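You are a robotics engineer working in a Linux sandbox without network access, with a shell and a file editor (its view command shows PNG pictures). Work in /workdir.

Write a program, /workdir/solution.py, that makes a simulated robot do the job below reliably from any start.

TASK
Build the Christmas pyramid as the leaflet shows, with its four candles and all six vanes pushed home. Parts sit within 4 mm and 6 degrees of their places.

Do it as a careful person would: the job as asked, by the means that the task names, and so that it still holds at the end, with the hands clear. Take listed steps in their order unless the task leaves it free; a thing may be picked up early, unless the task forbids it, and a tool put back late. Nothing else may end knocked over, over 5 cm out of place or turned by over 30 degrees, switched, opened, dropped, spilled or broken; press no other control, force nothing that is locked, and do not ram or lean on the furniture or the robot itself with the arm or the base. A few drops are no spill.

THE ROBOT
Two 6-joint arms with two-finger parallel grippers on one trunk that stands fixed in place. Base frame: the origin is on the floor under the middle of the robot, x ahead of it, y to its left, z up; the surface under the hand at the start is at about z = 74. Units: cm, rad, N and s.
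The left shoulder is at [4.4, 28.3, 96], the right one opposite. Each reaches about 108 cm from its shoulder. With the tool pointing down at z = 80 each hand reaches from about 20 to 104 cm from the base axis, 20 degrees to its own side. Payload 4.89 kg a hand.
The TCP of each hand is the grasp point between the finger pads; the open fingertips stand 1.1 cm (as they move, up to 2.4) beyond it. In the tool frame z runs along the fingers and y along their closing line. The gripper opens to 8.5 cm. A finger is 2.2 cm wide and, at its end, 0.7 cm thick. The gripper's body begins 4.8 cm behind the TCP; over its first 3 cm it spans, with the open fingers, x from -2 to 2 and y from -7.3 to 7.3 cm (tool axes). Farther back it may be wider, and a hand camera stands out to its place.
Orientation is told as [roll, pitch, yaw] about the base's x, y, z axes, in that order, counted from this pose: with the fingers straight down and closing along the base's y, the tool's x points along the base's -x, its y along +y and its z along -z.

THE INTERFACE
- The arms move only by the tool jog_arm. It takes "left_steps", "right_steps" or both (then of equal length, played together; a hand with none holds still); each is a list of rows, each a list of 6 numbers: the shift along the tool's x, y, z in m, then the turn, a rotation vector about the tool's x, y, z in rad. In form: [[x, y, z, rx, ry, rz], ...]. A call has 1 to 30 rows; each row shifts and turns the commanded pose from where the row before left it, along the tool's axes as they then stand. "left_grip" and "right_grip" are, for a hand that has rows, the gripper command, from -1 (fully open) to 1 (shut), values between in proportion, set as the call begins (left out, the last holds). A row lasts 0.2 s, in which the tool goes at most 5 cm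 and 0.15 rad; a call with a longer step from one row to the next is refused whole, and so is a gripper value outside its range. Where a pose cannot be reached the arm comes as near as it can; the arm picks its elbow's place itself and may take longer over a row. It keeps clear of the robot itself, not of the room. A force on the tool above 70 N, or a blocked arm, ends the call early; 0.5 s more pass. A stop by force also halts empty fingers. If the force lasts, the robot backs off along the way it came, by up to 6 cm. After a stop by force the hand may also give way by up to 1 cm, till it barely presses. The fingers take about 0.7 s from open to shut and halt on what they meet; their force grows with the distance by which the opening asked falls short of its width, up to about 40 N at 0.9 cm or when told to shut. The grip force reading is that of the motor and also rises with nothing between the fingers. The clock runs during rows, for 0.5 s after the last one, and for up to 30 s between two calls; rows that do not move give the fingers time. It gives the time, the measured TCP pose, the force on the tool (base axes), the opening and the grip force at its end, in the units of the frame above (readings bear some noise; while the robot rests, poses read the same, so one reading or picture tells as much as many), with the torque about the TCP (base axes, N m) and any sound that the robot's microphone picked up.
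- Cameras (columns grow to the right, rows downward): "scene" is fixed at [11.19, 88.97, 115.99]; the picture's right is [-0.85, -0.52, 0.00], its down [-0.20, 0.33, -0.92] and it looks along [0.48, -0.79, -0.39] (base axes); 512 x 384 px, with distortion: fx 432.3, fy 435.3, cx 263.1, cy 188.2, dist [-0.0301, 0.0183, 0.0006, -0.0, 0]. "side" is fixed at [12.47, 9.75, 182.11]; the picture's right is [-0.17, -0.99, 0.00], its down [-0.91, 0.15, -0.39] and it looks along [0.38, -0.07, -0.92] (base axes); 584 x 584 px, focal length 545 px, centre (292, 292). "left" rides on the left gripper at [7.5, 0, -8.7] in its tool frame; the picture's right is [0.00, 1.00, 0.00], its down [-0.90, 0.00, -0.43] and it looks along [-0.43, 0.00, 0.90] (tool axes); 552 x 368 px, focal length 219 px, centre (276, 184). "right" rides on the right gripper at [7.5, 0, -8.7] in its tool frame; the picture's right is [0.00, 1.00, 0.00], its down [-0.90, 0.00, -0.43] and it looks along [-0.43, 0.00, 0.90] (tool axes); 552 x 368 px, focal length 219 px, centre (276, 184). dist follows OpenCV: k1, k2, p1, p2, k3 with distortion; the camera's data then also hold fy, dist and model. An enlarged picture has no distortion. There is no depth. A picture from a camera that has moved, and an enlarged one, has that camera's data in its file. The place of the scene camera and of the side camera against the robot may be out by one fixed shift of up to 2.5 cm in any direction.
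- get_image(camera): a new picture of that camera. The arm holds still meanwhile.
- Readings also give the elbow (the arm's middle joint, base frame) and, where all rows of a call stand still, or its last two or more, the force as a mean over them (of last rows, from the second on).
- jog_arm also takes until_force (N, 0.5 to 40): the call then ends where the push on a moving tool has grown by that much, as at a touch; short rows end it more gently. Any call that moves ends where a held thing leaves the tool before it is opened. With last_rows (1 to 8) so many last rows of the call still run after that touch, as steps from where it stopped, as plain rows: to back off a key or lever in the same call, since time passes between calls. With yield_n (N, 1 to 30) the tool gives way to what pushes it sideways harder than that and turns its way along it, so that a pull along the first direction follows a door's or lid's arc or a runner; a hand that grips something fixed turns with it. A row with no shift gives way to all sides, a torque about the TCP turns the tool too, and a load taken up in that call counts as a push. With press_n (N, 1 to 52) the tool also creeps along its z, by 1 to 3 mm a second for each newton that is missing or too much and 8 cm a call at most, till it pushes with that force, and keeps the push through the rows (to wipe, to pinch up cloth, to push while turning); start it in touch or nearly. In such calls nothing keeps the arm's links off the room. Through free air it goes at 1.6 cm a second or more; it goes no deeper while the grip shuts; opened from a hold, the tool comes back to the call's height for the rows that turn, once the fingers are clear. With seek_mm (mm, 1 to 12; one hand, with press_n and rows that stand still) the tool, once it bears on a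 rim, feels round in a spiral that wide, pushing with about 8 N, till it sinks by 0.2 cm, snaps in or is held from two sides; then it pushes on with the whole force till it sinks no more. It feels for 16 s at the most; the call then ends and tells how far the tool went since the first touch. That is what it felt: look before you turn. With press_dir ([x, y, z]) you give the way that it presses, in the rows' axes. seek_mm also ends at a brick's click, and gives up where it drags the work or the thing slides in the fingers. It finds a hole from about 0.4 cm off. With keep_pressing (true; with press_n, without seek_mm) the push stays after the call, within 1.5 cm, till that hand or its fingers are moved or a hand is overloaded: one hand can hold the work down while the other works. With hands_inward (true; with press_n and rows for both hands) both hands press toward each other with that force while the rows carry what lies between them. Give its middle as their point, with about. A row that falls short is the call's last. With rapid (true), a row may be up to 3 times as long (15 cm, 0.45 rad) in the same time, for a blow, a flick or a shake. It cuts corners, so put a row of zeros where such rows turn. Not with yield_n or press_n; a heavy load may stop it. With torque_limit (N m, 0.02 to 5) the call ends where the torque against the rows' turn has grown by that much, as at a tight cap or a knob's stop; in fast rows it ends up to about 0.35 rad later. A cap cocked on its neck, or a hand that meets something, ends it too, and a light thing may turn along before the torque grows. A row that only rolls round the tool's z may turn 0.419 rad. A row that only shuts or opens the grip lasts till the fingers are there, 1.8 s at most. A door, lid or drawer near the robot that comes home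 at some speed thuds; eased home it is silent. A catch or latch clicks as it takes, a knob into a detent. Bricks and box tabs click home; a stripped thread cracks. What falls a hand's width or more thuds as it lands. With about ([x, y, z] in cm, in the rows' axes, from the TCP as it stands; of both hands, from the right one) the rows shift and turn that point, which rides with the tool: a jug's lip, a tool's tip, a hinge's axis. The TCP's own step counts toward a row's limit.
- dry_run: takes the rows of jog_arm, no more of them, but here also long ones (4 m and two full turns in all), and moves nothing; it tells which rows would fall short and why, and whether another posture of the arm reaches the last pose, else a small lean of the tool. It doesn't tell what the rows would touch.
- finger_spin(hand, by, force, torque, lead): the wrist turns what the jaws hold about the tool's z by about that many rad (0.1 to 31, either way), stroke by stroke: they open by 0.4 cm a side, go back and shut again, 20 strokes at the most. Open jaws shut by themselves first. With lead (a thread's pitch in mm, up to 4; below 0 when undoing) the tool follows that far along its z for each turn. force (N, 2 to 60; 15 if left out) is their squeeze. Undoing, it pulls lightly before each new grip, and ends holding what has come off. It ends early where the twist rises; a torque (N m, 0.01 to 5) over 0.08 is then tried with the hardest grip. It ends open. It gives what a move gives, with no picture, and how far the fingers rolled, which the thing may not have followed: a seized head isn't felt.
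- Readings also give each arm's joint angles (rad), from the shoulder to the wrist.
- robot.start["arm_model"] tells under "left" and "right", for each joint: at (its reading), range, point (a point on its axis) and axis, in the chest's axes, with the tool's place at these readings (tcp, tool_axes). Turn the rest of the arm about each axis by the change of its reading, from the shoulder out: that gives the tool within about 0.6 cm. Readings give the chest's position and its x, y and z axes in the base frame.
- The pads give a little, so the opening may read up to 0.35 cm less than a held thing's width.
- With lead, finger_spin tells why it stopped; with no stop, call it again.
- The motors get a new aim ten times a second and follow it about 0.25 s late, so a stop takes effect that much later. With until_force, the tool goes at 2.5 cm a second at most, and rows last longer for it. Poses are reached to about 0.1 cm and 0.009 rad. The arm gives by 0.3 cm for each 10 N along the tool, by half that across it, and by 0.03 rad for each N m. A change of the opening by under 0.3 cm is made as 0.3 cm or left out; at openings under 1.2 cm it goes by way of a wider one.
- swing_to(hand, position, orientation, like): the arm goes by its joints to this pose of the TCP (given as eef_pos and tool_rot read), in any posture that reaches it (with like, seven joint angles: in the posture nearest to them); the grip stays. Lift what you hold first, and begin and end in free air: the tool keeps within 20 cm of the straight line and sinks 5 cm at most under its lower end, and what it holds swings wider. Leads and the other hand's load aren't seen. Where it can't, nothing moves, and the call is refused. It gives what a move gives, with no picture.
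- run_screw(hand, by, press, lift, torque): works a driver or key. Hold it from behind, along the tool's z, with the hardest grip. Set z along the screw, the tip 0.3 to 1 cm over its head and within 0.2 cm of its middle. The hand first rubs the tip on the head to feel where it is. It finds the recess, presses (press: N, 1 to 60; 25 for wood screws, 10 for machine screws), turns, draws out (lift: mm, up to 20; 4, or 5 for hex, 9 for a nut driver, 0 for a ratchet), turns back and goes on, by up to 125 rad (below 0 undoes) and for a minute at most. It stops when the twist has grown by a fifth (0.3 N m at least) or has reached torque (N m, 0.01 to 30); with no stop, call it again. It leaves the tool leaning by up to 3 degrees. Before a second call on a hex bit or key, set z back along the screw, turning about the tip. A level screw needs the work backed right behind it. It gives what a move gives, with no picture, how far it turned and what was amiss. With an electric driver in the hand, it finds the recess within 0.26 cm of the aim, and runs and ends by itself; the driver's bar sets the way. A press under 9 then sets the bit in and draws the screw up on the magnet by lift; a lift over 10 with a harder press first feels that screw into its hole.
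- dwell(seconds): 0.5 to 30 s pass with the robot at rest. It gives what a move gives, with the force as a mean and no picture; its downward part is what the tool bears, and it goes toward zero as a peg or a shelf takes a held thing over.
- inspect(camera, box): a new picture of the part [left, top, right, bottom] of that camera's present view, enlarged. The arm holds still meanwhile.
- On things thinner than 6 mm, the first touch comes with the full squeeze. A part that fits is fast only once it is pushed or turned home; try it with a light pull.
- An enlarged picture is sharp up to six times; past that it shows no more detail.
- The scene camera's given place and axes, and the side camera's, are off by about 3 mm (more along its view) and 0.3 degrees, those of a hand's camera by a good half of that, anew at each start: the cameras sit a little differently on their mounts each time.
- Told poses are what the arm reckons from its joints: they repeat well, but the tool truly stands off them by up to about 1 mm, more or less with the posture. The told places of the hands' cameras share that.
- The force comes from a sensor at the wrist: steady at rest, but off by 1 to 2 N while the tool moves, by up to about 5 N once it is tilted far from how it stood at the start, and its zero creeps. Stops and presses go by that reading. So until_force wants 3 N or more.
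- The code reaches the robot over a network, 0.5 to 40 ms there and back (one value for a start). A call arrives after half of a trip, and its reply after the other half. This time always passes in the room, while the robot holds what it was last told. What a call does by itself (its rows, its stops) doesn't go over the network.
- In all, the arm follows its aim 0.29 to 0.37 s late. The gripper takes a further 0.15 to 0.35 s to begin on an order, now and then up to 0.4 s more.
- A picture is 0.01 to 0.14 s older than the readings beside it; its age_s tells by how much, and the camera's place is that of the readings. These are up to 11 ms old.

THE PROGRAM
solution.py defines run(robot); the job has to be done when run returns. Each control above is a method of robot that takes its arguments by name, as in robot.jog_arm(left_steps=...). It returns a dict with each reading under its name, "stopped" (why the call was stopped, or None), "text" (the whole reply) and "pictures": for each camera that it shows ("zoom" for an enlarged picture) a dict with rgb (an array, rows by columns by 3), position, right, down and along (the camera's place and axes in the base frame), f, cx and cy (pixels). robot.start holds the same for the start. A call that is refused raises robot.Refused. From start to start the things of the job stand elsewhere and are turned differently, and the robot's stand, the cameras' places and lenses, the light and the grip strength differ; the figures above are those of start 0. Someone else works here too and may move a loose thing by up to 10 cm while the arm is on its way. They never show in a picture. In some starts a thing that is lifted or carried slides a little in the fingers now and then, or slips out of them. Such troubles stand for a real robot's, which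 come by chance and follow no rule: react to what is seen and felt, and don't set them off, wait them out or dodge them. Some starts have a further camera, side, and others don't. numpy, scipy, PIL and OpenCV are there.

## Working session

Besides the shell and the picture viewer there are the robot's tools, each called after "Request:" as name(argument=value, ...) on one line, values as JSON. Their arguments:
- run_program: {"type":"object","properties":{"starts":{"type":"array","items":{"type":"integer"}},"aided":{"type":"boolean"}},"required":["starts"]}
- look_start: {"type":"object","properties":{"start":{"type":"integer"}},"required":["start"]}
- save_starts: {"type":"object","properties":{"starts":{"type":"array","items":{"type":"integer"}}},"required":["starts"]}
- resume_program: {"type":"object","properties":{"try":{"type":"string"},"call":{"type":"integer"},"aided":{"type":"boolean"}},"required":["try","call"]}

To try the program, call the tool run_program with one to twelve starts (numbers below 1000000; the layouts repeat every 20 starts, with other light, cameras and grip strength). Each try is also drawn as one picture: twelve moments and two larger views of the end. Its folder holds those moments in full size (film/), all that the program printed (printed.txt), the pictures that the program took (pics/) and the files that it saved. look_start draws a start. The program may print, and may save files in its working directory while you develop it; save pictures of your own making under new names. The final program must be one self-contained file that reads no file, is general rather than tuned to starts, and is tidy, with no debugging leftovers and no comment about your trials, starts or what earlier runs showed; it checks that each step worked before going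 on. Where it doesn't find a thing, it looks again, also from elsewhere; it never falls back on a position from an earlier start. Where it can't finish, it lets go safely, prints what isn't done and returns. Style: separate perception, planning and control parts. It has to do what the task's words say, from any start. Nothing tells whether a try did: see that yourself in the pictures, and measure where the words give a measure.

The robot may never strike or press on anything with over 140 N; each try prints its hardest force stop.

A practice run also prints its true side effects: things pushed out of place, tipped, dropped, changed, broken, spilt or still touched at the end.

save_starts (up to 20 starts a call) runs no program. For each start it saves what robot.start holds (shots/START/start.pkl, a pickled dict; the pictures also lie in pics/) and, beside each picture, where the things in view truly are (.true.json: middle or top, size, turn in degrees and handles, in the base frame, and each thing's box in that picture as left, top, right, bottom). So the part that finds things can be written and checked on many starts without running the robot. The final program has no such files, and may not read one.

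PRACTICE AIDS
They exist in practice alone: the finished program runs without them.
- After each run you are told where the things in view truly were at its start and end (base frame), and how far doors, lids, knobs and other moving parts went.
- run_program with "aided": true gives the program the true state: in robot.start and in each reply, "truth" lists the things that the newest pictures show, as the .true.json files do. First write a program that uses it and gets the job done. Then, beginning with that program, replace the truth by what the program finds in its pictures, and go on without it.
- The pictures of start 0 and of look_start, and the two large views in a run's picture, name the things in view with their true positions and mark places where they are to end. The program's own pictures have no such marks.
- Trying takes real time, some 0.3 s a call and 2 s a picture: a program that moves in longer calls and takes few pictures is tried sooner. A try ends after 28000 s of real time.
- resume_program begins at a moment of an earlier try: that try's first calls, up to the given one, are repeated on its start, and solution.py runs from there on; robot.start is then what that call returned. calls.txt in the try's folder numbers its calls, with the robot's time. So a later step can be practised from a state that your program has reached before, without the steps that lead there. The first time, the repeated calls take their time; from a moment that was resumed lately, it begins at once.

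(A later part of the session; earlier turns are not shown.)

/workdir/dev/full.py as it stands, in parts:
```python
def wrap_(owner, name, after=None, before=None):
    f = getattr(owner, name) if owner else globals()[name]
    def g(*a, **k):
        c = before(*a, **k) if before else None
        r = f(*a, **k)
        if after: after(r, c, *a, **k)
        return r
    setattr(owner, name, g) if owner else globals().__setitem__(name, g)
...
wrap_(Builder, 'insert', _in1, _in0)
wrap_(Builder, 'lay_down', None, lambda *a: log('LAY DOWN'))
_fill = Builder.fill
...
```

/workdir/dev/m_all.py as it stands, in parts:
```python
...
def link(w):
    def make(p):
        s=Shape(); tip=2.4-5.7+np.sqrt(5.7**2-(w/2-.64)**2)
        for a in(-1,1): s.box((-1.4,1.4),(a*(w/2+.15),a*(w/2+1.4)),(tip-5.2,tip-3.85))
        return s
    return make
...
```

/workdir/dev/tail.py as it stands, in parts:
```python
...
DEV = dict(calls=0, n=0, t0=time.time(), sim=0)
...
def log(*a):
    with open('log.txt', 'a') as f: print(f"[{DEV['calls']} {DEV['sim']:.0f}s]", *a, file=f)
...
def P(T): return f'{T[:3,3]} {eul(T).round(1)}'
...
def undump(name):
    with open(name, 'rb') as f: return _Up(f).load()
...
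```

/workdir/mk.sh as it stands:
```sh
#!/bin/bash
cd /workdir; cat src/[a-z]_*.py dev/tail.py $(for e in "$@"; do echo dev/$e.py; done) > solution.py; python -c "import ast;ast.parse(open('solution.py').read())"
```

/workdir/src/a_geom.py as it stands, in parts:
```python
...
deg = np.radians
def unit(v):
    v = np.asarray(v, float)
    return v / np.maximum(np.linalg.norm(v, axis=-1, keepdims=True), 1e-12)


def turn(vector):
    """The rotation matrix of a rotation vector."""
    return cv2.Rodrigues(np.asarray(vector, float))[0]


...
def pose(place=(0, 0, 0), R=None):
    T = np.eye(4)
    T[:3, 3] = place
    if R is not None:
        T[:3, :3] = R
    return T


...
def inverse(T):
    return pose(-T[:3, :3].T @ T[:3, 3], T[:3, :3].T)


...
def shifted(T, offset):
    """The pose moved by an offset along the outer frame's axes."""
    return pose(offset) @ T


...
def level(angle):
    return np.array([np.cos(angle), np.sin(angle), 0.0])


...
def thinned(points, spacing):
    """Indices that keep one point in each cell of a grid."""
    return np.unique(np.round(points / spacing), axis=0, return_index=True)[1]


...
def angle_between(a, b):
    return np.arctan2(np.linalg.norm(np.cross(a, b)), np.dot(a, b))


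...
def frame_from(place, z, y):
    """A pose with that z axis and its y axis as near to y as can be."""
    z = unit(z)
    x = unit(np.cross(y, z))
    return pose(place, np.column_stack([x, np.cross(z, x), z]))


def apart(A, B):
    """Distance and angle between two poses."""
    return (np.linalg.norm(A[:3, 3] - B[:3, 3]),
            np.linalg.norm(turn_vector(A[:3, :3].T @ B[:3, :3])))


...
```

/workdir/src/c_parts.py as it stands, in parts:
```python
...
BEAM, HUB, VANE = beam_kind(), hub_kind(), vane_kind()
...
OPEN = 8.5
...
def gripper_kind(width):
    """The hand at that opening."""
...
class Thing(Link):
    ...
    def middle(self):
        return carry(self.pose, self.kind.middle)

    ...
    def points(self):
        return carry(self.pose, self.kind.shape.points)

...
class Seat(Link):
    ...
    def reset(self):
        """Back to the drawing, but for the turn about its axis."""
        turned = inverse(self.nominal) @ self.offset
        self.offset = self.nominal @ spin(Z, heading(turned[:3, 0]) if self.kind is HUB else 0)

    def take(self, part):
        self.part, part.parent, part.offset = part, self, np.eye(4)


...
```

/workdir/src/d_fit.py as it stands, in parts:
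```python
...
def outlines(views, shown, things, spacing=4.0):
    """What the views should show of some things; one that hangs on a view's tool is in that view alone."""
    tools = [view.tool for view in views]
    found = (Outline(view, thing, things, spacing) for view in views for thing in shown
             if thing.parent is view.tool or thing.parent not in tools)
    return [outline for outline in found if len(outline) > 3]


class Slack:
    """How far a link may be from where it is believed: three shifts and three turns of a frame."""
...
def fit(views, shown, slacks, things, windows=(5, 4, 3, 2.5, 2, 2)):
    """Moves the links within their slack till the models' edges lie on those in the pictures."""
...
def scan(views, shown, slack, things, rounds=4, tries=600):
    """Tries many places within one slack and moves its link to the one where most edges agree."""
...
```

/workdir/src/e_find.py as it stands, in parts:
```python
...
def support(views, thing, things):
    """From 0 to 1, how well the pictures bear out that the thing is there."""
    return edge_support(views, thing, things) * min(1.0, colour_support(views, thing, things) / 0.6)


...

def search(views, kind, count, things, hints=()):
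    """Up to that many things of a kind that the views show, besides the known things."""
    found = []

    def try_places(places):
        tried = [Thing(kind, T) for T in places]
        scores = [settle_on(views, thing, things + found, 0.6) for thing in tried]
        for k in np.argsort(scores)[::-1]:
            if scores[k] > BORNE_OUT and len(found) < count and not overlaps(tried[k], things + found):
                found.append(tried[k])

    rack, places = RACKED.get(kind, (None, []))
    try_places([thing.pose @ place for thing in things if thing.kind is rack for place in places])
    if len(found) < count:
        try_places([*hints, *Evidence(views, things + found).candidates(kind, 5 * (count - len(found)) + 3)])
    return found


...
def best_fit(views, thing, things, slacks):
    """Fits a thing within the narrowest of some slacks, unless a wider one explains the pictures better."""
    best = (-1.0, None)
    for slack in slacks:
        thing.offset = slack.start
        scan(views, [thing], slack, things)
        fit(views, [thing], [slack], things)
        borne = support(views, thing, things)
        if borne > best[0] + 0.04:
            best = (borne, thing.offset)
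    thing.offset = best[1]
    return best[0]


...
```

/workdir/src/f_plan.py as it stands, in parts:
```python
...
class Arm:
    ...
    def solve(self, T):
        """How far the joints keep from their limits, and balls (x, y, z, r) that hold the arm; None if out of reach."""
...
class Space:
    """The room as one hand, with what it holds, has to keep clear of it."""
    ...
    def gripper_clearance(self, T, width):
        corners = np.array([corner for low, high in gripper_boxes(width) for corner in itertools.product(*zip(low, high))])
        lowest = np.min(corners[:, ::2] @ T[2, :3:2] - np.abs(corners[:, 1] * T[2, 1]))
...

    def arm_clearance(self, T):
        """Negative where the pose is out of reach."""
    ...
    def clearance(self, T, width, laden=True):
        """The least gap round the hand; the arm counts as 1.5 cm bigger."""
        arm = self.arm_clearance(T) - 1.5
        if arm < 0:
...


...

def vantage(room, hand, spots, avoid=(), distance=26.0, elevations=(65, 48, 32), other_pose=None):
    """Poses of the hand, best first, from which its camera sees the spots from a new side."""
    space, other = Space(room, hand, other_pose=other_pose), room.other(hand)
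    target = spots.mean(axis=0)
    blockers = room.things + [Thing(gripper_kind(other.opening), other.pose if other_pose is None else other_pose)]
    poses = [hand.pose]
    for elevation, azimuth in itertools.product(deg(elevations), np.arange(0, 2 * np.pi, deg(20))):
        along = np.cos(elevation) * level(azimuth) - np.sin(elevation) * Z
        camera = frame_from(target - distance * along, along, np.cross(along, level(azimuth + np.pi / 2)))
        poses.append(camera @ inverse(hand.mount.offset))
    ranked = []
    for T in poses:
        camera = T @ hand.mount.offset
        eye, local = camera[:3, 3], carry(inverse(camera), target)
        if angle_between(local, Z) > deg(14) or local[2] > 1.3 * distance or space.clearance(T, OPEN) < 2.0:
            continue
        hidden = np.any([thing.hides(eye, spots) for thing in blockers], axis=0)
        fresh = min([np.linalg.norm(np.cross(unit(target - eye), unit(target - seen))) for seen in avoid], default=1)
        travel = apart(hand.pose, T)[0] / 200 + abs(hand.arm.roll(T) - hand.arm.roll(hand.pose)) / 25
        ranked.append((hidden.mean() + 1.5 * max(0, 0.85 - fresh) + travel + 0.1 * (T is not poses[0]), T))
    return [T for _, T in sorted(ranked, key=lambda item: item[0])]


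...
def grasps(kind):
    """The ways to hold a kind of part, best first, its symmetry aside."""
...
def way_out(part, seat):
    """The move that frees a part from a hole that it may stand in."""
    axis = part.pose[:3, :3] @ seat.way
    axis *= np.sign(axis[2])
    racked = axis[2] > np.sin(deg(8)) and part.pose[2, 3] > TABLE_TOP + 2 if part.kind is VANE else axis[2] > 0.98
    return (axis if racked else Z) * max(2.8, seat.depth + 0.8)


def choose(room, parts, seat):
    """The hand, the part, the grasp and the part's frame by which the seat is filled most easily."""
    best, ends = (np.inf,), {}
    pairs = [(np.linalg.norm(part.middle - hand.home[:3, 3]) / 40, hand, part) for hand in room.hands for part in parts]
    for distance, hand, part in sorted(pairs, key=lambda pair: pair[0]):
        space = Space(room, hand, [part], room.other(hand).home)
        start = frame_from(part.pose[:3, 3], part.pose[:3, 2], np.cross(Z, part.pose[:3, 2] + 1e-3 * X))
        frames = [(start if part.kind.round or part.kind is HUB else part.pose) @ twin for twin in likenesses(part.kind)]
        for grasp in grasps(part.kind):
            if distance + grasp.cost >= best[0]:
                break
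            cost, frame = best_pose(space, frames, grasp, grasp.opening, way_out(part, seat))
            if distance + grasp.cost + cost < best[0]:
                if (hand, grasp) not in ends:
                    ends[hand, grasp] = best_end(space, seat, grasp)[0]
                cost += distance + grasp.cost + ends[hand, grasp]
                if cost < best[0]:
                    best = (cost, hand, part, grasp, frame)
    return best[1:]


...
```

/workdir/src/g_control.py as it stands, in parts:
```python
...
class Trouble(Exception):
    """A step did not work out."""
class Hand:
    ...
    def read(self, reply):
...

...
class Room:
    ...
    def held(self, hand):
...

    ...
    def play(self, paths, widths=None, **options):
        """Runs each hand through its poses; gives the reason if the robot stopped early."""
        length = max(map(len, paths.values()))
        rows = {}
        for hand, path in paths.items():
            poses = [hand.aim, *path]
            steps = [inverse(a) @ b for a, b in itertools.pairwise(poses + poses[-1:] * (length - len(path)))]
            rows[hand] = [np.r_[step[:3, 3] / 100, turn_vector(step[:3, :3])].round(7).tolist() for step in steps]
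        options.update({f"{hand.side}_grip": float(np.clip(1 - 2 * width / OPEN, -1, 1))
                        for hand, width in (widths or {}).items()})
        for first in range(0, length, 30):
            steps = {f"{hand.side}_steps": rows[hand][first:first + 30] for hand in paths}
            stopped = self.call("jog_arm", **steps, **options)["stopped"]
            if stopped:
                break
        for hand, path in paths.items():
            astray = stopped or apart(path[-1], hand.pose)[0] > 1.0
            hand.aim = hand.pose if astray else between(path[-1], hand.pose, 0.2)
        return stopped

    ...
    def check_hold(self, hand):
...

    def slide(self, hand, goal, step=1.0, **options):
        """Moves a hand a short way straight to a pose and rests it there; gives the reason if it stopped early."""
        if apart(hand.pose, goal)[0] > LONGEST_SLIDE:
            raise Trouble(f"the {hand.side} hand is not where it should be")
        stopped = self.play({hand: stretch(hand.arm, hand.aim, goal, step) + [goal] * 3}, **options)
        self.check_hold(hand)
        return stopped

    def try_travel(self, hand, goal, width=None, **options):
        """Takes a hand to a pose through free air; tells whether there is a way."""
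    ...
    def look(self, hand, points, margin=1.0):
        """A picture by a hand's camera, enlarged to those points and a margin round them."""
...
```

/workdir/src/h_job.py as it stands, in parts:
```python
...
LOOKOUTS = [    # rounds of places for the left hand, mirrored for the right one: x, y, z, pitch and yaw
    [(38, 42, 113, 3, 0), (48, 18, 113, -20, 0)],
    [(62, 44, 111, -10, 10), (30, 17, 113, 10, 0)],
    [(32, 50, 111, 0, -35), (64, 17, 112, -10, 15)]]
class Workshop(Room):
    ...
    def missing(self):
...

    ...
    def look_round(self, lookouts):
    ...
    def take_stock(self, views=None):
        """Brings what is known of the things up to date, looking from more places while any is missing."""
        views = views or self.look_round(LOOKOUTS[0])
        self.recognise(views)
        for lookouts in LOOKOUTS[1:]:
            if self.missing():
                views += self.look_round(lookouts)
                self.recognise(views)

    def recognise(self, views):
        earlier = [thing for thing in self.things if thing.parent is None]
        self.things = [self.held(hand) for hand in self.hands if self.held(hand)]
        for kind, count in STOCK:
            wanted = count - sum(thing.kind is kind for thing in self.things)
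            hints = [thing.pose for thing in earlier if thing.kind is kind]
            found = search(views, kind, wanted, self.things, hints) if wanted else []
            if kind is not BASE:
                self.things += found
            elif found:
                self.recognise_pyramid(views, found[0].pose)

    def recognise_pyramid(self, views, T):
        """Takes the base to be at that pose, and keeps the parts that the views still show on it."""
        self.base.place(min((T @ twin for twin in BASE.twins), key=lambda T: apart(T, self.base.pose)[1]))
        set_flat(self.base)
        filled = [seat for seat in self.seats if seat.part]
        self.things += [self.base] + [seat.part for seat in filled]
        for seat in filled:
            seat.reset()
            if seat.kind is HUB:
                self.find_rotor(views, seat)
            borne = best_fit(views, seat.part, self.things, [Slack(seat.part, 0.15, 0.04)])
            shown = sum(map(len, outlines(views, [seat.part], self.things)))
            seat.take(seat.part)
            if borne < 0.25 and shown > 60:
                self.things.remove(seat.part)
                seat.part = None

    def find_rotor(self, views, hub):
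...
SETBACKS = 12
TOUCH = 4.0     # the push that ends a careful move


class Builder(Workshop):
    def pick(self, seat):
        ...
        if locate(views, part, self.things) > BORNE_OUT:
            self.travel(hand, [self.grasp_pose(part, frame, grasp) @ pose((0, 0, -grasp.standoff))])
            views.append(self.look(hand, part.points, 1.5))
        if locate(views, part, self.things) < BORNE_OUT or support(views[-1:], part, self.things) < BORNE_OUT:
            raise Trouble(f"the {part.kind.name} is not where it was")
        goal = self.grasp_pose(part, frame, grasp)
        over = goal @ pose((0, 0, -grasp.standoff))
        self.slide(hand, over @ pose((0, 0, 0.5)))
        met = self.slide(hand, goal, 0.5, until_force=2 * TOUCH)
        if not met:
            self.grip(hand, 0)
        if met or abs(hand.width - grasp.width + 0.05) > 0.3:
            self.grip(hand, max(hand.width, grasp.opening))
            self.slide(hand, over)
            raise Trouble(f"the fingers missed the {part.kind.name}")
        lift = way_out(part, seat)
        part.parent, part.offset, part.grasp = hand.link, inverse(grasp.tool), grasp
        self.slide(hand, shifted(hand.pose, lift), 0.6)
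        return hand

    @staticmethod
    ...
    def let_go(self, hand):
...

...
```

```bash
cd /workdir; cat > tmp/q.py <<'E'
exec(open('/workdir/dev/t.py').read())
b,_=undump('runs/020_start1/ck_0329.pkl')
seat=b.seats[9]; print(seat.part, P(seat.pose))
hand=b.hands[1]; helper=b.hands[0]
g=[g for g in grasps(VANE) if abs(g.tool[2,3]-2.4)<.01]
for gg in g:
  hand.link.offset=seat.pose@gg.tool@pose((0,0,-gg.standoff)); hand.width=2.4
  if not hand.arm.solve(hand.pose): continue
  print(P(hand.pose), hand.arm.solve(hand.pose)[1][[8,10,-1]])
  spots=b.spots(seat,seat.part); eye=(hand.pose@hand.mount.offset)[:3,3]
  print(len(vantage(b,helper,spots,[eye])))
  sp=Space(b,helper); target=spots.mean(0); print(target)
  for d in (26,32):
   for el in (65,48,32,15):
    row=[]
    for az in np.arange(0,360,20):
        along=np.cos(deg(el))*level(deg(az))-np.sin(deg(el))*Z
        cam=frame_from(target-d*along,along,np.cross(along,level(deg(az+90))))
        T=cam@inverse(helper.mount.offset)
        row.append(f'{sp.arm_clearance(T):4.0f}/{sp.gripper_clearance(T,OPEN):2.0f}')
    print(d,el,' '.join(row))
E
python tmp/q.py
```

```text
<__main__.Thing object at 0x7fe205e0ec60> [54.555 -4.266 92.64 ] [  0.  -18.  -90.7]
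[54.557 -4.096 97.531] [180.  -18.  -90.7] [[ 17.645 -26.4   134.471   6.5  ]
 [ 25.031 -29.566 132.944   5.   ]
 [ 54.651   3.383 120.551   5.5  ]]
0
[54.538 -3.236 92.201]
26 65   -6/-2   -7/-2   -7/-2   -7/-2   -6/-2   -4/-2   -4/-2   -4/-2   -3/-2   -3/-2   -4/-2   -5/-2   -6/-2   -7/-2   -7/-2   -8/-2   -7/-2   -8/-2
26 48   -6/-0   -5/-0   -4/-0   -6/-0   -6/-1   -6/-1   -3/-0   -4/-0    3/-0    1/-1   -0/-2   -2/-2   -4/-2   -4/-2   -4/-2   -4/-2   -5/-2   -6/-2
26 32    3/ 2    2/ 2   -4/ 2   -7/ 3   -7/ 3   -4/ 3   -4/ 3   -4/ 2   -4/ 2   -4/ 2    5/ 1    5/ 2    4/ 1    3/ 1    4/ 1    4/ 1    4/ 1    3/ 2
26 15    8/ 4    8/ 4    3/ 4   -4/ 4   -4/ 4   -4/ 4   -4/ 4   -4/ 4   -4/ 4   -4/ 4   -4/ 4   11/ 4   12/ 4   11/ 4   11/ 4   10/ 4    9/ 4    8/ 4
32 65   -7/-1   -7/-1   -7/-0   -7/-0   -7/ 0   -7/-0   -6/-0   -3/-0   -2/-0   -4/-1   -6/-1   -6/-1   -6/-1   -7/-1   -7/-1   -7/-1   -7/-1   -7/-1
32 48   -3/ 3   -2/ 3   -5/ 3   -8/ 2   -6/ 2   -3/ 2   -4/ 2   -4/ 3   -4/ 3    4/ 3    2/ 2    0/ 1   -1/ 0   -2/ 0   -2/ 0   -1/ 0   -2/ 1   -3/ 2
32 32    6/ 4    3/ 4   -6/ 4   -8/ 4   -4/ 4   -4/ 4   -4/ 4   -4/ 4   -4/ 4   -4/ 4   -4/ 4    8/ 4    7/ 4    6/ 4    6/ 4    7/ 4    6/ 4    6/ 4
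32 15    5/ 4    2/ 4    2/ 4   -4/ 4   -4/ 4   -4/ 4   -4/ 4   -4/ 4   -4/ 1   -4/ 0   -4/ 2   13/ 4   13/ 4   12/ 4   10/ 4    9/ 4    9/ 4    5/ 4
[54.557 -4.096 97.531] [-180.    18.    89.3] [[ 17.645 -26.4   134.471   6.5  ]
 [ 25.031 -29.566 132.944   5.   ]
 [ 54.651   3.383 120.551   5.5  ]]
0
[54.538 -3.236 92.201]
26 65   -6/-2   -7/-2   -7/-2   -7/-2   -6/-2   -4/-2   -4/-2   -4/-2   -3/-2   -3/-2   -4/-2   -5/-2   -6/-2   -7/-2   -7/-2   -8/-2   -7/-2   -8/-2
26 48   -6/-1   -5/-0   -4/ 0   -6/ 1   -6/ 2   -6/ 2   -3/ 1   -4/-0    3/-0    1/-1   -0/-1   -2/-2   -4/-2   -4/-2   -4/-2   -4/-2   -5/-2   -6/-1
26 32    3/ 2    2/ 2   -4/ 2   -7/ 4   -7/ 4   -4/ 4   -4/ 4   -4/ 2   -4/ 2   -4/ 2    5/ 1    5/ 0    4/-1    3/-0    4/-0    4/-0    4/ 0    3/ 2
26 15    8/ 4    8/ 4    3/ 4   -4/ 4   -4/ 4   -4/ 4   -4/ 4   -4/ 4   -4/ 4   -4/ 4   -4/ 4   11/ 4   12/ 2   11/ 2   11/ 2   10/ 2    9/ 4    8/ 4
32 65   -7/-1   -7/-1   -7/ 0   -7/ 1   -7/ 2   -7/ 2   -6/ 1   -3/ 0   -2/-1   -4/-1   -6/-1   -6/-1   -6/-1   -7/-1   -7/-1   -7/-1   -7/-1   -7/-1
32 48   -3/ 3   -2/ 3   -5/ 3   -8/ 4   -6/ 4   -3/ 4   -4/ 4   -4/ 3   -4/ 3    4/ 3    2/ 2    0/ 1   -1/ 0   -2/ 0   -2/ 0   -1/ 0   -2/ 1   -3/ 2
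32 32    6/ 4    3/ 4   -6/ 4   -8/ 4   -4/ 4   -4/ 4   -4/ 4   -4/ 4   -4/ 4   -4/ 4   -4/ 4    8/ 4    7/ 2    6/ 2    6/ 2    7/ 2    6/ 4    6/ 4
32 15    5/ 4    2/ 4    2/ 4   -4/ 4   -4/ 4   -4/ 4   -4/ 4   -4/ 4   -4/ 1   -4/ 0   -4/ 2   13/ 4   13/ 4   12/ 4   10/ 4    9/ 4    9/ 4    5/ 4
```

```bash
cd /workdir; python - <<'E'
def sub(p,a,b):
    s=open(p).read(); assert s.count(a)==1,(p,a,s.count(a)); open(p,'w').write(s.replace(a,b))
# vantage
p='src/f_plan.py'
sub(p,'''def vantage(room, hand, spots, avoid=(), distance=26.0, elevations=(65, 48, 32), other_pose=None):
    """Poses of the hand, best first, from which its camera sees the spots from a new side."""
    space, other = Space(room, hand, other_pose=other_pose), room.other(hand)
    target = spots.mean(axis=0)
    blockers = room.things + [Thing(gripper_kind(other.opening), other.pose if other_pose is None else other_pose)]
    poses = [hand.pose]
    for elevation, azimuth in itertools.product(deg(elevations), np.arange(0, 2 * np.pi, deg(20))):
        along = np.cos(elevation) * level(azimuth) - np.sin(elevation) * Z
''','''OUTLOOKS = [(26, 65), (26, 48), (26, 32), (32, 48), (32, 32), (32, 18), (39, 35)]    # distance, degrees of elevation


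def vantage(room, hand, spots, avoid=()):
    """Poses of the hand, best first, from which its camera sees the spots from a new side."""
    space, other = Space(room, hand), room.other(hand)
    target = spots.mean(axis=0)
    blockers = room.things + [Thing(gripper_kind(other.opening), other.pose)]
    poses = [hand.pose]
    for (distance, elevation), azimuth in itertools.product(OUTLOOKS, np.arange(0, 2 * np.pi, deg(20))):
        along = np.cos(deg(elevation)) * level(azimuth) - np.sin(deg(elevation)) * Z
''')
sub(p,'''        if angle_between(local, Z) > deg(14) or local[2] > 1.3 * distance or space.clearance(T, OPEN) < 2.0:''','''        if angle_between(local, Z) > deg(14) or local[2] > 40 or space.clearance(T, OPEN) < 2.0:''')
sub(p,'''        ranked.append((hidden.mean() + 1.5 * max(0, 0.85 - fresh) + travel + 0.1 * (T is not poses[0]), T))''','''        cost = hidden.mean() + 1.5 * max(0, 0.85 - fresh) + max(local[2], 26) / 60
        ranked.append((cost + travel + 0.1 * (T is not poses[0]), T))''')
sub(p,'''    return (axis if racked else Z) * max(2.8, seat.depth + 0.8)''','''    return (axis if racked else Z) * max(3.3, seat.depth + 0.8)''')
sub(p,'''        frames = [(start if part.kind.round''','''        cramped = space.tree.query(part.points + way_out(part, seat))[0].min() < 0.7
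        distance += 2.0 * cramped
        frames = [(start if part.kind.round''')
p='src/g_control.py'
sub(p,'''            astray = stopped or apart(path[-1], hand.pose)[0] > 1.0
''','''            shift, twist = apart(path[-1], hand.pose)
            astray = stopped or twist > 0.04 or shift > 0.3 + 0.04 * np.linalg.norm(hand.force)
''')
sub(p,'''        self.check_hold(hand)
        if stopped or apart(hand.pose, goal)[0] > 1.0:''','''        self.check_hold(hand)
        if not stopped and 0.3 < apart(hand.pose, goal)[0] < 3.0:
            stopped = self.slide(hand, goal)
        if stopped or apart(hand.pose, goal)[0] > 1.0:''')
p='src/h_job.py'
sub(p,'''        met = self.slide(hand, goal, 0.5, until_force=2 * TOUCH)
        if not met:''','''        met = self.slide(hand, goal, 0.5, until_force=2 * TOUCH)
        unloaded = hand.force
        if not met:''')
sub(p,'''        self.slide(hand, shifted(hand.pose, lift), 0.6)
        return hand
''','''        self.draw_out(hand, lift, unloaded)
        return hand

    def draw_out(self, hand, way, unloaded):
        """Frees the gripped part. A slanting pull is kept flatter than its slot, which holds the light rack down."""
        def comes_free(offset):
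            self.slide(hand, shifted(start, offset), 0.15 if slanting else 0.6)
            return (unloaded - hand.force)[2] < HEAVY

        start, slanting = hand.aim, unit(way)[2] < 0.7
        for sag in deg([3.2, 5.5, 8.0]):
            pull = turn(sag * np.cross(Z, unit(way))) @ way
            if all(map(comes_free, [0.45 * pull, pull, pull + Z] if slanting else [pull])):
                return
            self.slide(hand, shifted(start, 0.1 * Z), 0.3, until_force=2 * TOUCH)
        raise Trouble(f"the {self.let_go(hand).kind.name} doesn't come free")
''')
sub(p,'''TOUCH = 4.0     # the push that ends a careful move
''','''TOUCH = 4.0     # the push that ends a careful move
HEAVY = 2.6     # a load that no part makes by itself
''')
# stock taking
sub(p,'''        views = views or self.look_round(LOOKOUTS[0])
        self.recognise(views)
        for lookouts in LOOKOUTS[1:]:
            if self.missing():
                views += self.look_round(lookouts)
                self.recognise(views)
''','''        views = views or self.look_round(LOOKOUTS[0])
        self.recognise(views)
        for lookouts in [*LOOKOUTS[1:], []]:
            doubtful = [thing for thing in self.things if is_doubtful(views, thing, self.things)]
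            if doubtful:
                views += [view for thing in doubtful[:4] for view in self.look_closer(thing, views)]
                self.recognise(views)
            if not self.missing():
                break
            if lookouts:
                views += self.look_round(lookouts)
                self.recognise(views)
        for seat in self.seats:
            if seat.part and support(views, seat.part, self.things) < 0.2 and is_shown(views, seat.part, self.things):
                self.things.remove(seat.part)
                seat.part = None
                return self.take_stock(views)

    def look_closer(self, thing, views):
        """A view of a thing from close by, if a free hand can get one."""
        spots = thing.points[thinned(thing.points, 0.4 * thing.kind.radius)]
        for hand in sorted(self.hands, key=lambda hand: np.linalg.norm(hand.home[:3, 3] - thing.middle)):
            if not self.held(hand) and any(self.try_travel(hand, T, OPEN) for T in vantage(self, hand, spots)[:4]):
                return [self.look(hand, thing.points, 3.0)]
        return []
''')
sub(p,'''        """Takes the base to be at that pose, and keeps the parts that the views still show on it."""''','''        """Takes the base to be at that pose, and fits the parts on it anew."""''')
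sub(p,'''            borne = best_fit(views, seat.part, self.things, [Slack(seat.part, 0.15, 0.04)])
            shown = sum(map(len, outlines(views, [seat.part], self.things)))
            seat.take(seat.part)
            if borne < 0.25 and shown > 60:
                self.things.remove(seat.part)
                seat.part = None
''','''            best_fit(views, seat.part, self.things, [Slack(seat, 0.1, seat.play[1])])
''')
sub(p,'''    def look_closer(self, thing, views):''','''    def look_closer(self, thing):''')
sub(p,'''self.look_closer(thing, views)''','''self.look_closer(thing)''')
p='src/e_find.py'
sub(p,'''def search(views,''','''def is_shown(views, thing, things):
    return sum(map(len, outlines(views, [thing], things))) > 60


def is_doubtful(views, thing, things):
    """Whether the views bear a thing out so poorly that it wants a closer look."""
    if thing.kind.flat or not is_shown(views, thing, things):
        return False
    return support(views, thing, things) < (0.3 if thing.parent else 0.62)


def search(views,''')
sub(p,'''        thing.offset = slack.start
        scan(views, [thing], slack, things)
        fit(views, [thing], [slack], things)
        borne = support(views, thing, things)
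        if borne > best[0] + 0.04:
            best = (borne, thing.offset)
    thing.offset = best[1]
''','''        slack.link.offset = slack.start
        scan(views, [thing], slack, things)
        fit(views, [thing], [slack], things)
        borne = support(views, thing, things)
        if borne > best[0] + 0.04:
            best = (borne, slack.link.offset)
    slack.link.offset = best[1]
''')
sub('dev/full.py','''wrap_(Builder, 'lay_down\'''','''def _do0(b, hand, way, unl): DEV['do'] = (unl, [])
def _do1(r, c, b, hand, way, unl): log('  drawn', DEV.pop('do')[1])
wrap_(Builder, 'draw_out', _do1, _do0)
wrap_(Room, 'slide', lambda r, c, b, hand, *a, **k: DEV.get('do') and DEV['do'][1].append(round(float((DEV['do'][0] - hand.force)[2]), 1)))
wrap_(Workshop, 'look_closer', lambda r, c, b, t: log('  closer', t.kind.name, t.middle.round(1), len(r)))
wrap_(Builder, 'lay_down\'''')
E
./mk.sh full
```

```text
(no output)
```

```bash
cd /workdir; cat > dev/sub.py <<'E'
def sub(p,a,b):
    p='/workdir/'+p
    s=open(p).read(); assert s.count(a)==1,(p,a,s.count(a)); open(p,'w').write(s.replace(a,b))
E
python - <<'E'
exec(open('dev/sub.py').read())
p='src/h_job.py'
sub(p,'''        filled = [seat for seat in self.seats if seat.part]
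        self.things += [self.base] + [seat.part for seat in filled]
        for seat in filled:
            seat.reset()
''','''        self.things += [self.base] + [seat.part for seat in self.seats if seat.part]
        for seat in self.seats:
            seat.reset()
        for seat in (seat for seat in self.seats if seat.part):
''')
E
./mk.sh full
```

```text
(no output)
```

Request:
run_program(starts=[0,1])

```text
start 0: the program ran to its end; ended at 1129 s after 585 calls; force stops 0; side effects: none; picture: runs/024_start0/film.png
truly, at the start (base frame, cm): pyramid base middle [47.8, -2.6, 75.7], turned -86.0 degrees; pyramid turntable middle [66.8, 38.4, 82.2], turned 115.0 degrees; turned pillar middle [60.8, 22.9, 81.3], turned -179.0 degrees; turned pillar middle [61.0, 16.4, 81.3], turned -179.0 degrees; thin candle middle [47.5, 34.6, 78.3], turned -179.0 degrees; thin candle middle [47.7, 28.4, 78.3], turned -179.0 degrees; thin candle middle [47.8, 22.2, 78.3], turned -179.0 degrees; thin candle middle [48.0, 16.0, 78.3], turned -179.0 degrees; cross beam middle [43.1, 47.1, 74.6], turned 3.0 degrees; rotor hub middle [37.4, -30.7, 77.5], turned 148.0 degrees; rotor vane middle [44.9, -26.4, 78.0], turned 104.0 degrees; rotor vane middle [51.9, -24.6, 78.0], turned 104.0 degrees; rotor vane middle [58.9, -22.9, 78.0], turned 104.0 degrees; rotor vane middle [47.8, -38.0, 78.0], turned -76.0 degrees; rotor vane middle [54.8, -36.3, 78.0], turned -76.0 degrees; rotor vane middle [61.8, -34.6, 78.0], turned -76.0 degrees
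truly, at the end (base frame, cm): pyramid base middle [47.8, -2.6, 75.7], turned -86.0 degrees; pyramid turntable middle [47.8, -2.6, 84.2], turned 73.0 degrees; turned pillar middle [47.3, 4.9, 82.5], turned 171.0 degrees; turned pillar middle [48.3, -10.1, 82.5], turned -108.0 degrees; thin candle middle [40.7, 2.9, 79.5], turned 153.0 degrees; thin candle middle [54.2, 3.8, 79.5], turned 138.0 degrees; thin candle middle [41.4, -9.0, 79.5], turned -138.0 degrees; thin candle middle [55.0, -8.1, 79.5], turned 28.0 degrees; cross beam middle [47.8, -2.6, 88.1], turned -86.0 degrees; rotor hub middle [47.8, -2.6, 92.9], turned -178.0 degrees; rotor vane middle [54.4, -2.4, 93.8], turned 2.0 degrees; rotor vane middle [41.2, -2.6, 93.6], turned 180.0 degrees; rotor vane middle [44.3, 3.0, 93.6], turned 122.0 degrees; rotor vane middle [51.3, -8.2, 93.8], turned -58.0 degrees; rotor vane middle [50.9, 3.3, 93.7], turned 62.0 degrees; rotor vane middle [44.5, -8.3, 93.7], turned -120.0 degrees
Setback: the candle doesn't go into its seat.
The pyramid is built.

start 1: the program ran to its end; ended at 1270 s after 592 calls; force stops 0; side effects: none; picture: runs/024_start1/film.png
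truly, at the start (base frame, cm): pyramid base middle [55.1, -1.3, 75.7], turned -81.0 degrees; pyramid turntable middle [35.8, 24.8, 82.4], turned -12.0 degrees; turned pillar middle [59.4, 24.0, 81.3], turned -180.0 degrees; turned pillar middle [59.5, 17.5, 81.3], turned -180.0 degrees; thin candle middle [46.4, 35.9, 78.3], turned -180.0 degrees; thin candle middle [46.4, 29.7, 78.3], turned -180.0 degrees; thin candle middle [46.5, 23.5, 78.3], turned -180.0 degrees; thin candle middle [46.5, 17.3, 78.3], turned -180.0 degrees; cross beam middle [50.7, 45.3, 74.6], turned 175.0 degrees; rotor hub middle [38.1, -44.0, 76.7], turned 37.0 degrees; rotor vane middle [53.1, -23.3, 78.0], turned 92.0 degrees; rotor vane middle [60.3, -23.1, 78.0], turned 92.0 degrees; rotor vane middle [67.5, -22.9, 78.0], turned 92.0 degrees; rotor vane middle [53.5, -35.3, 78.0], turned -88.0 degrees; rotor vane middle [60.7, -35.1, 78.0], turned -88.0 degrees; rotor vane middle [67.9, -34.9, 78.0], turned -88.0 degrees
truly, at the end (base frame, cm): pyramid base middle [55.1, -1.3, 75.7], turned -81.0 degrees; pyramid turntable middle [55.1, -1.3, 84.2], turned -39.0 degrees; turned pillar middle [54.0, 6.1, 82.5], turned 177.0 degrees; turned pillar middle [56.2, -8.7, 82.5], turned 142.0 degrees; thin candle middle [47.5, 3.6, 79.5], turned 173.0 degrees; thin candle middle [60.9, 5.6, 79.5], turned 142.0 degrees; thin candle middle [49.3, -8.3, 79.5], turned -121.0 degrees; thin candle middle [62.7, -6.3, 79.5], turned 22.0 degrees; cross beam middle [55.1, -1.3, 88.1], turned 99.0 degrees; rotor hub middle [55.1, -1.3, 92.9], turned 81.0 degrees; rotor vane middle [54.0, -7.8, 93.7], turned -99.0 degrees; rotor vane middle [60.1, -5.6, 93.7], turned -40.0 degrees; rotor vane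 middle [56.2, 5.2, 93.7], turned 81.0 degrees; rotor vane middle [61.3, 1.1, 93.7], turned 21.0 degrees; rotor vane middle [50.0, 2.8, 93.7], turned 141.0 degrees; rotor vane middle [48.9, -3.6, 93.7], turned -160.0 degrees
Setback: the vane can't be lined up with its seat.
Setback: the vane can't be lined up with its seat.
Setback: the vane can't be lined up with its seat.
Setback: the vane can't be lined up with its seat.
Setback: the vane can't be lined up with its seat.
Setback: the vane can't be lined up with its seat.
Setback: the vane can't be lined up with its seat.
The pyramid is built.
```

View /workdir/runs/024_start0/film.png

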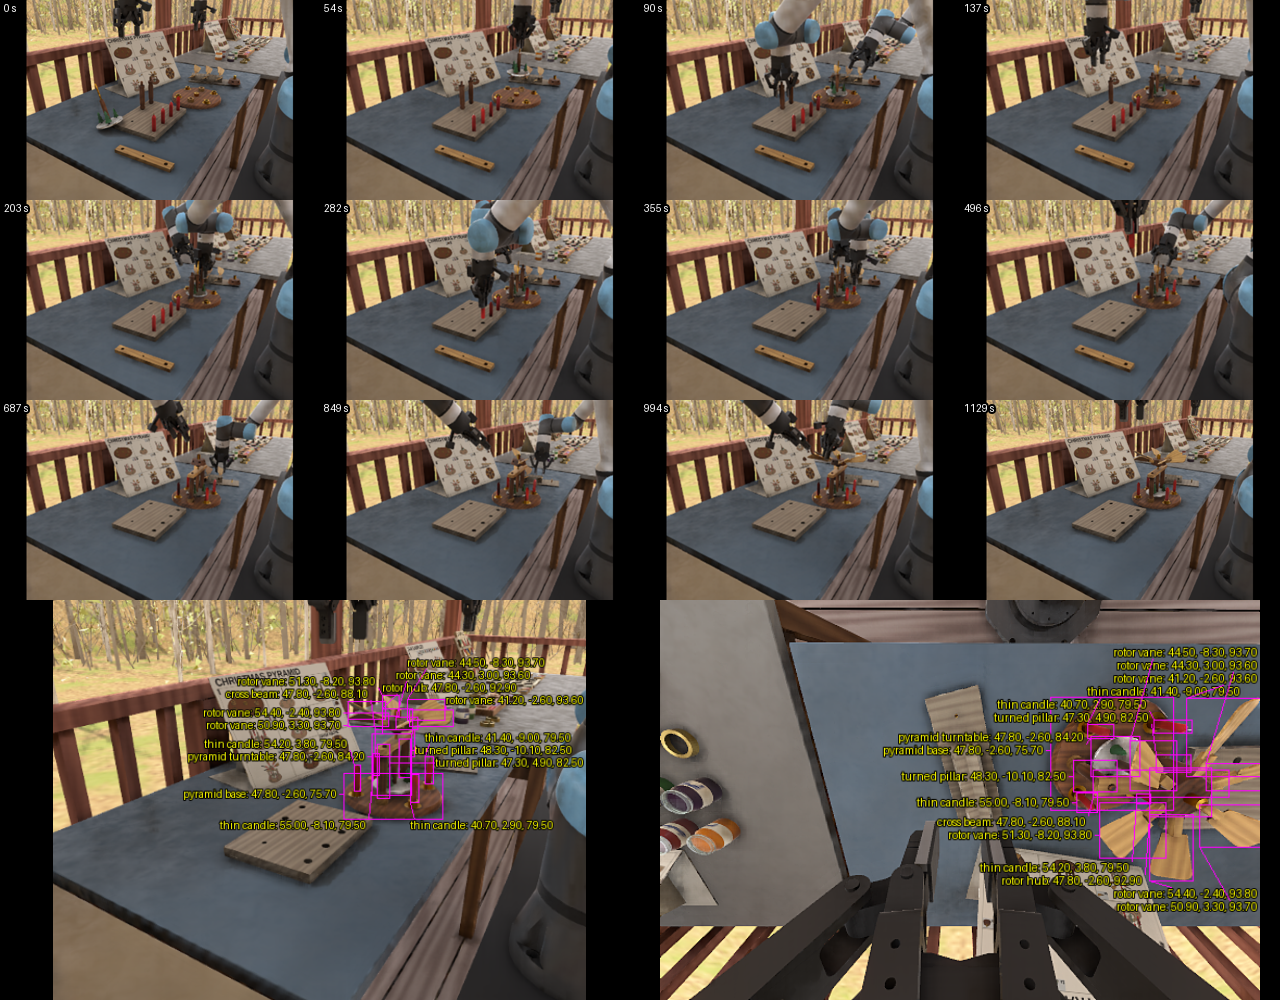

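```bash
cd /workdir; grep -h "CAUGHT\|TROUBLE\|stop\|short\|closer\|drawn" runs/024_start0/log.txt | cut -c1-150; echo; sed -n '/CHOOSE vane/,$p' runs/024_start1/log.txt | grep -v "fit base\|fit vane 2" | cut -c1-150 | head -90
```

```text
[30 47s]   drawn [1.9]
[56 94s]   drawn [1.0]
[83 149s]   drawn [1.0]
[113 223s]   drawn [-0.1]
[123 242s]   insert CAUGHT [0 0 0] 1.80:0.0 1.23:-1.1! 2.69:-0.5
[148 282s]   drawn [0.1]
[176 336s]   drawn [0.5]
[203 384s]   drawn [0.4]
[215 414s]   insert CAUGHT [0 0 0] 1.81:0.0 1.18:-0.5! 2.66:-0.2
[224 428s]   insert CAUGHT [0 0 0] 1.71:0.0 1.18:-0.2! 2.65:-0.6
[233 444s]   insert CAUGHT [0.1 0.  0. ] 1.76:0.0 1.20:-0.3! 2.66:-0.5
[242 460s]   insert CAUGHT [-0.1  0.   0. ] 1.74:0.0 1.14:-0.1! 2.70:-0.1
[251 474s]   insert CAUGHT [0.  0.1 0. ] 1.79:0.0 1.24:0.9! 2.68:-0.2
[260 490s]   insert CAUGHT [ 0.  -0.1  0. ] 1.84:0.0 1.18:-0.2! 2.65:-0.2
[260 490s] TROUBLE the candle doesn't go into its seat 
[292 563s]   [short] left [-0.003 -0.034  0.571] [ 0.1 -0.5  0.5] time: 562.9 | left_eef_pos: [55.14, -7.91, 86.59] | left_tool_rot: [0.012, -0.009, -
[303 582s]   drawn [0.8]
[332 641s]   drawn [0.6]
[366 713s]   drawn [4.3, 3.5, 4.4, 1.9, -3.4, 0.3, 0.1]
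[375 730s]   insert CAUGHT [0 0 0] 2.34:0.0 1.50:1.4 3.24:-0.4
[384 744s]   insert CAUGHT [0 0 0] 2.43:0.0 1.58:2.0 3.29:-0.4
[412 796s]   drawn [-1.3, 0.4, 0.5]
[423 818s]   insert CAUGHT [0 0 0] 2.49:0.0 1.64:-0.0 1.30:0.9! 3.29:-0.4
[450 865s]   drawn [-1.4, -0.3, 0.4]
[479 928s]   drawn [-1.9, 0.7, 0.6]
[506 979s]   drawn [-2.9, 0.8, 1.1]
[517 1005s]   insert CAUGHT [0 0 0] 2.40:0.0 1.54:1.6 3.27:-0.7
[546 1059s]   drawn [-0.4, 0.3, 0.9]
[557 1080s]   insert CAUGHT [0 0 0] 2.39:0.0 1.55:0.6 1.32:-0.1! 3.29:-0.9
[566 1094s]   insert CAUGHT [0 0 0] 2.32:0.0 1.55:1.8 3.23:-0.6

[268 489s] CHOOSE vane right [ 52.9 -23.4  78.2] grasp [1.35 0.   2.4 ] [180.   0.   0.] cpu 0.76
[270 496s]   fit vane 1 0.97 [ 0.04 -0.14 -0.33] [ 0.5 -1.5 -0.5]
[278 514s]   drawn [-3.7, 0.0, 0.3]
[280 521s]   fit vane 1 0.79 [ 0.04  0.   -0.06] [-0.2 -0.7  0.2]
[284 527s]   meas vane sup 0.94 0.84 seat [-0.11  0.07 -0.05] [ 0.1 -0.2  1.2] part [0.03 0.02 0.03] [0.1 0.4 0.5] 
[292 544s]   insert OK [0 0 0] 2.47:0.0 1.62:1.1 1.13:0.1 0.43:0.7 0.08:0.8 0.00:0.3 -0.21:2.0
[296 547s]   meas vane sup 0.96 0.78 seat [-0.05  0.03 -0.05] [0.1 1.3 0.6] part [ 0.04 -0.02 -0.01] [-0.3  1.6 -1.2] SEATED
[296 547s] CHOOSE vane right [ 67.1 -22.9  78.3] grasp [1.35 0.   2.  ] [180.   0.   0.] cpu 0.62
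[298 555s]   fit vane 1 0.97 [-0.07 -0.17 -0.25] [ 0.8  0.5 -2.4]
[306 573s]   drawn [-2.4, 1.0, 1.6]
[308 578s]   fit vane 1 0.83 [ 0.   -0.01 -0.12] [ 0.3 -0.3  0.1]
[311 582s]   meas vane sup 0.96 0.63 seat [ 0.    0.05 -0.05] [-0.  -1.4  0.1] part [0.02 0.   0.02] [ 1.1 -0.2 -0.1] 
[316 593s]   insert CAUGHT [0 0 0] 2.47:0.0 1.63:0.7 1.33:0.3! 3.22:-1.2
[318 594s]   fit vane 1 0.85 [-0.02 -0.   -0.02] [-0.6 -0.1  0. ]
[321 598s]   meas vane sup 0.95 0.71 seat [ 0.02  0.05 -0.09] [-0.1 -1.4 -0.4] part [ 0.01 -0.01  0.01] [ 0.2  0.3 -0.5] 
[326 609s]   insert CAUGHT [0 0 0] 2.42:0.0 1.55:-0.5 1.28:-0.0! 3.25:-1.7
[328 611s]   fit vane 1 0.88 [0.   0.01 0.  ] [-0.3 -0.2  0.5]
[331 615s]   meas vane sup 0.96 0.77 seat [ 0.02  0.02 -0.07] [-0.2 -1.5 -0.3] part [-0.01  0.   -0.02] [ 0.2 -0.  -0.2] 
[338 629s]   insert OK [ 0.   0.  -0.1] 2.47:0.0 1.57:0.3 1.03:0.6 0.49:0.9 0.12:0.7 -0.06:1.4
[342 633s]   meas vane sup 0.95 0.96 seat [ 0.06  0.01 -0.05] [-0.4  0.  -1.2] part [ 0.05  0.03 -0.01] [-0.2  1.1  1. ] SEATED
[342 633s] CHOOSE vane right [ 60.1 -23.2  78.2] grasp [1.35 0.   2.4 ] [180.   0.   0.] cpu 0.49
[344 638s]   fit vane 1 0.95 [ 0.19 -0.23 -0.4 ] [-0.3 -1.6  0.3]
[352 656s]   drawn [-0.9, 0.0, 0.5]
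[355 666s]   fit vane 1 0.86 [0.08 0.   0.01] [ 0.4 -0.9  0.2]
[358 670s]   meas vane sup 0.95 0.56 seat [-0.16  0.07 -0.09] [-0.1  0.1  0.1] part [ 0.01  0.02 -0.01] [0.  0.8 0.5] 
[366 686s]   insert OK [0 0 0] 2.45:0.0 1.61:-0.7 1.15:-0.5 0.43:-0.6 0.11:-0.9 -0.06:0.6 -0.15:1.2
[371 694s]   meas vane sup 0.95 0.87 seat [-0.1   0.22 -0.04] [1.6 0.9 2.2] part [ 0.04 -0.15 -0.01] [-0.8  0.8 -2.8] SEATED
[371 694s] CHOOSE vane right [ 60.5 -35.1  78.1] grasp [1.35 0.   2.4 ] [180.   0.   0.] cpu 0.34
[373 698s]   fit vane 1 0.98 [-0.16  0.1  -0.06] [-0.3 -0.2  0.1]
[381 716s]   drawn [-1.4, 0.9, 0.7]
[383 723s]   fit vane 1 0.82 [-0.02 -0.   -0.07] [-0.2 -1.   0.3]
[386 727s]   meas vane sup 0.97 0.83 seat [ 0.05 -0.15 -0.04] [-1.7 -1.  -1.7] part [0.04 0.   0.05] [ 0.3 -0.1 -0.1] 
[393 742s]   insert OK [0 0 0] 2.35:0.0 1.54:0.6 1.09:-0.2 0.36:0.7 0.05:-0.2 -0.05:1.1
[397 745s]   meas vane sup 0.96 0.97 seat [ 0.04 -0.09 -0.04] [-0.4  0.1 -0.6] part [ 0.04  0.03 -0.  ] [-0.1  1.3  0.4] SEATED
[397 745s] CHOOSE vane right [ 53.4 -35.3  78. ] grasp [1.35 0.   2.4 ] [180.   0. 180.] cpu 0.21
[399 750s]   fit vane 1 0.94 [-0.04 -0.07 -0.07] [0.6 0.3 0.2]
[407 768s]   drawn [-2.0, 0.3, 1.6]
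[409 774s]   fit vane 1 0.82 [ 0.06 -0.   -0.05] [-0.1  0.   0.1]
[413 780s]   meas vane sup 0.96 0.32 seat [ 0.04  0.1  -0.11] [-0.2 -0.  -0.1] part [-0.06  0.01  0.08] [-0.2 -0.3  0.6] 
[413 780s] TROUBLE the vane can't be lined up with its seat 
[425 796s] stock 8 missing [] base:[55.  -1.4 75.7]/0.76 candle rack:[53.1 26.8 75. ]/0.89 vane rack:[ 56.  -29.2  75.8]/0.73 leaflet:[81.7 -1.4 87.3]
[427 819s]   fit vane 1 0.93 [ 0.05 -0.   -0.13] [-0.1 -0.3 -0.1]
[431 827s]   meas vane sup 0.95 0.44 seat [-0.13 -0.07 -0.09] [ 0.2 -0.7 -0.1] part [-0.09  0.01  0.18] [0.3 0.  0.5] 
[431 827s] TROUBLE the vane can't be lined up with its seat 
[443 842s] stock 8 missing [] base:[55.  -1.4 75.7]/0.77 candle rack:[53.1 26.8 75. ]/0.94 vane rack:[ 55.9 -29.2  75.9]/0.73 leaflet:[81.7 -1.4 87.3]
[445 864s]   fit vane 1 0.9 [ 0.08 -0.01 -0.13] [-0.1  0.1 -0.3]
[449 873s]   meas vane sup 0.97 0.34 seat [-0.12 -0.01 -0.08] [ 0.4 -0.4  0.1] part [-0.03 -0.    0.1 ] [-0.1  0.2 -0.4] 
[449 873s] TROUBLE the vane can't be lined up with its seat 
[461 889s] stock 8 missing [] base:[55.  -1.4 75.7]/0.76 candle rack:[53.1 26.8 75.1]/0.9 vane rack:[ 56.  -29.2  75.9]/0.71 leaflet:[81.7 -1.4 87.3]/
[463 909s]   fit vane 1 0.79 [ 0.11 -0.01 -0.28] [-0.1  1.3 -0.2]
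[467 918s]   meas vane sup 0.97 0.37 seat [-0.18 -0.06 -0.09] [ 0.3 -0.6 -0. ] part [-0.14  0.01  0.29] [0.3 0.9 0.2] 
[467 918s] TROUBLE the vane can't be lined up with its seat 
[479 934s] stock 8 missing [] base:[55.  -1.4 75.7]/0.74 candle rack:[53.1 26.8 75. ]/0.9 vane rack:[ 55.9 -29.2  75.9]/0.76 leaflet:[81.7 -1.4 87.3]/
[481 957s]   closer vane [ 51.  -18.  111.5] 1
[481 957s] stock 9 missing [] base:[55.  -1.4 75.7]/0.74 candle rack:[53.1 26.8 75. ]/0.9 vane rack:[ 55.9 -29.2  75.9]/0.76 leaflet:[81.7 -1.4 87.2]/
[484 983s]   fit vane 1 0.91 [ 0.15 -0.   -0.3 ] [-0.1 -0.9 -0. ]
[488 992s]   meas vane sup 0.97 0.37 seat [-0.1  -0.04 -0.13] [ 0.2 -0.2 -0.3] part [-0.14  0.    0.31] [ 0.1  0.9 -0.1] 
[488 992s] TROUBLE the vane can't be lined up with its seat 
[500 1008s] stock 8 missing [] base:[55.  -1.4 75.7]/0.78 candle rack:[53.1 26.8 75. ]/0.89 vane rack:[ 56.  -29.3  75.9]/0.77 leaflet:[81.7 -1.4 87.2
[502 1030s]   closer vane [ 51.1 -17.9 111.5] 1
[502 1030s] stock 9 missing [] base:[55.  -1.4 75.7]/0.78 candle rack:[53.1 26.8 75. ]/0.89 vane rack:[ 56.  -29.3  75.9]/0.77 leaflet:[81.7 -1.4 87.2
[505 1055s]   fit vane 1 0.85 [ 0.07 -0.   -0.19] [-0.1 -0.5 -0. ]
[509 1064s]   meas vane sup 0.97 0.44 seat [-0.12 -0.01 -0.07] [ 0.1 -0.5 -0.4] part [-0.07  0.    0.18] [0.  0.5 0. ] 
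[509 1064s] TROUBLE the vane can't be lined up with its seat 
[521 1080s] stock 8 missing [] base:[54.9 -1.4 75.7]/0.78 candle rack:[53.1 26.8 75. ]/0.93 vane rack:[ 55.9 -29.2  75.9]/0.75 leaflet:[81.7 -1.4 87.2
[523 1103s]   fit vane 1 0.8 [ 0.08 -0.01 -0.18] [-0.  -0.3 -0.1]
[527 1111s]   meas vane sup 0.95 0.44 seat [-0.08 -0.05 -0.14] [ 0.2 -0.3 -0.1] part [-0.1   0.    0.22] [-0.2  0.3  0. ] 
[527 1111s] TROUBLE the vane can't be lined up with its seat 
[539 1126s] stock 8 missing [] base:[55.  -1.4 75.7]/0.78 candle rack:[53.1 26.8 75. ]/0.97 vane rack:[ 56.  -29.2  75.8]/0.77 leaflet:[81.8 -1.3 87.2
[541 1148s]   closer vane [ 51.1 -18.  111.5] 1
[541 1148s] stock 9 missing [] base:[55.  -1.4 75.7]/0.78 candle rack:[53.1 26.8 75. ]/0.97 vane rack:[ 56.  -29.2  75.8]/0.77 leaflet:[81.8 -1.3 87.2
[544 1174s]   fit vane 1 0.85 [ 0.15  0.01 -0.32] [ 0.  -0.7 -0.2]
[548 1182s]   meas vane sup 0.94 0.51 seat [-0.06 -0.02 -0.11] [ 0.  -0.3 -0. ] part [-0.16 -0.01  0.3 ] [-0.   0.8  0.2] 
[555 1196s]   insert OK [0 0 0] 2.45:0.0 1.56:0.4 1.17:-0.9 0.50:-0.2 0.08:0.0 -0.06:1.3
[560 1202s]   meas vane sup 0.98 0.98 seat [-0.11 -0.03 -0.13] [ 0.4  0.8 -0.5] part [ 0.15 -0.03  0.07] [-0.3  1.   0.3] SEATED
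[560 1202s] CHOOSE vane right [ 67.6 -34.7  78.2] grasp [1.35 0.   2.4 ] [180.   0.   0.] cpu 0.12
[562 1208s]   fit vane 1 0.95 [ 0.05  0.23 -0.32] [-0.3 -1.4 -0.4]
[570 1225s]   drawn [-1.4, 0.5, 2.0]
[572 1229s]   fit vane 1 0.62 [-0.05  0.01 -0.  ] [-0.2 -0.3  0.2]
[577 1242s]   meas vane sup 0.92 0.72 seat [ 0.06  0.04 -0.09] [-1.2 -0.7 -0.4] part [0.05 0.01 0.04] [ 1.1 -0.   0.2] 
[586 1260s]   insert OK [0 0 0] 2.43:0.0 1.53:0.4 1.08:0.5 0.46:0.5 0.09:0.1 -0.04:0.6 -0.21:0.6 -0.34:1.2
[590 1263s]   meas vane sup 0.94 0.89 seat [ 0.02  0.02 -0.1 ] [-0.6  0.3  0.1] part [0.04 0.03 0.02] [ 0.2  1.7 -0.2] SEATED
[592 1270s] END cpu 283.43 real 1504.91
```

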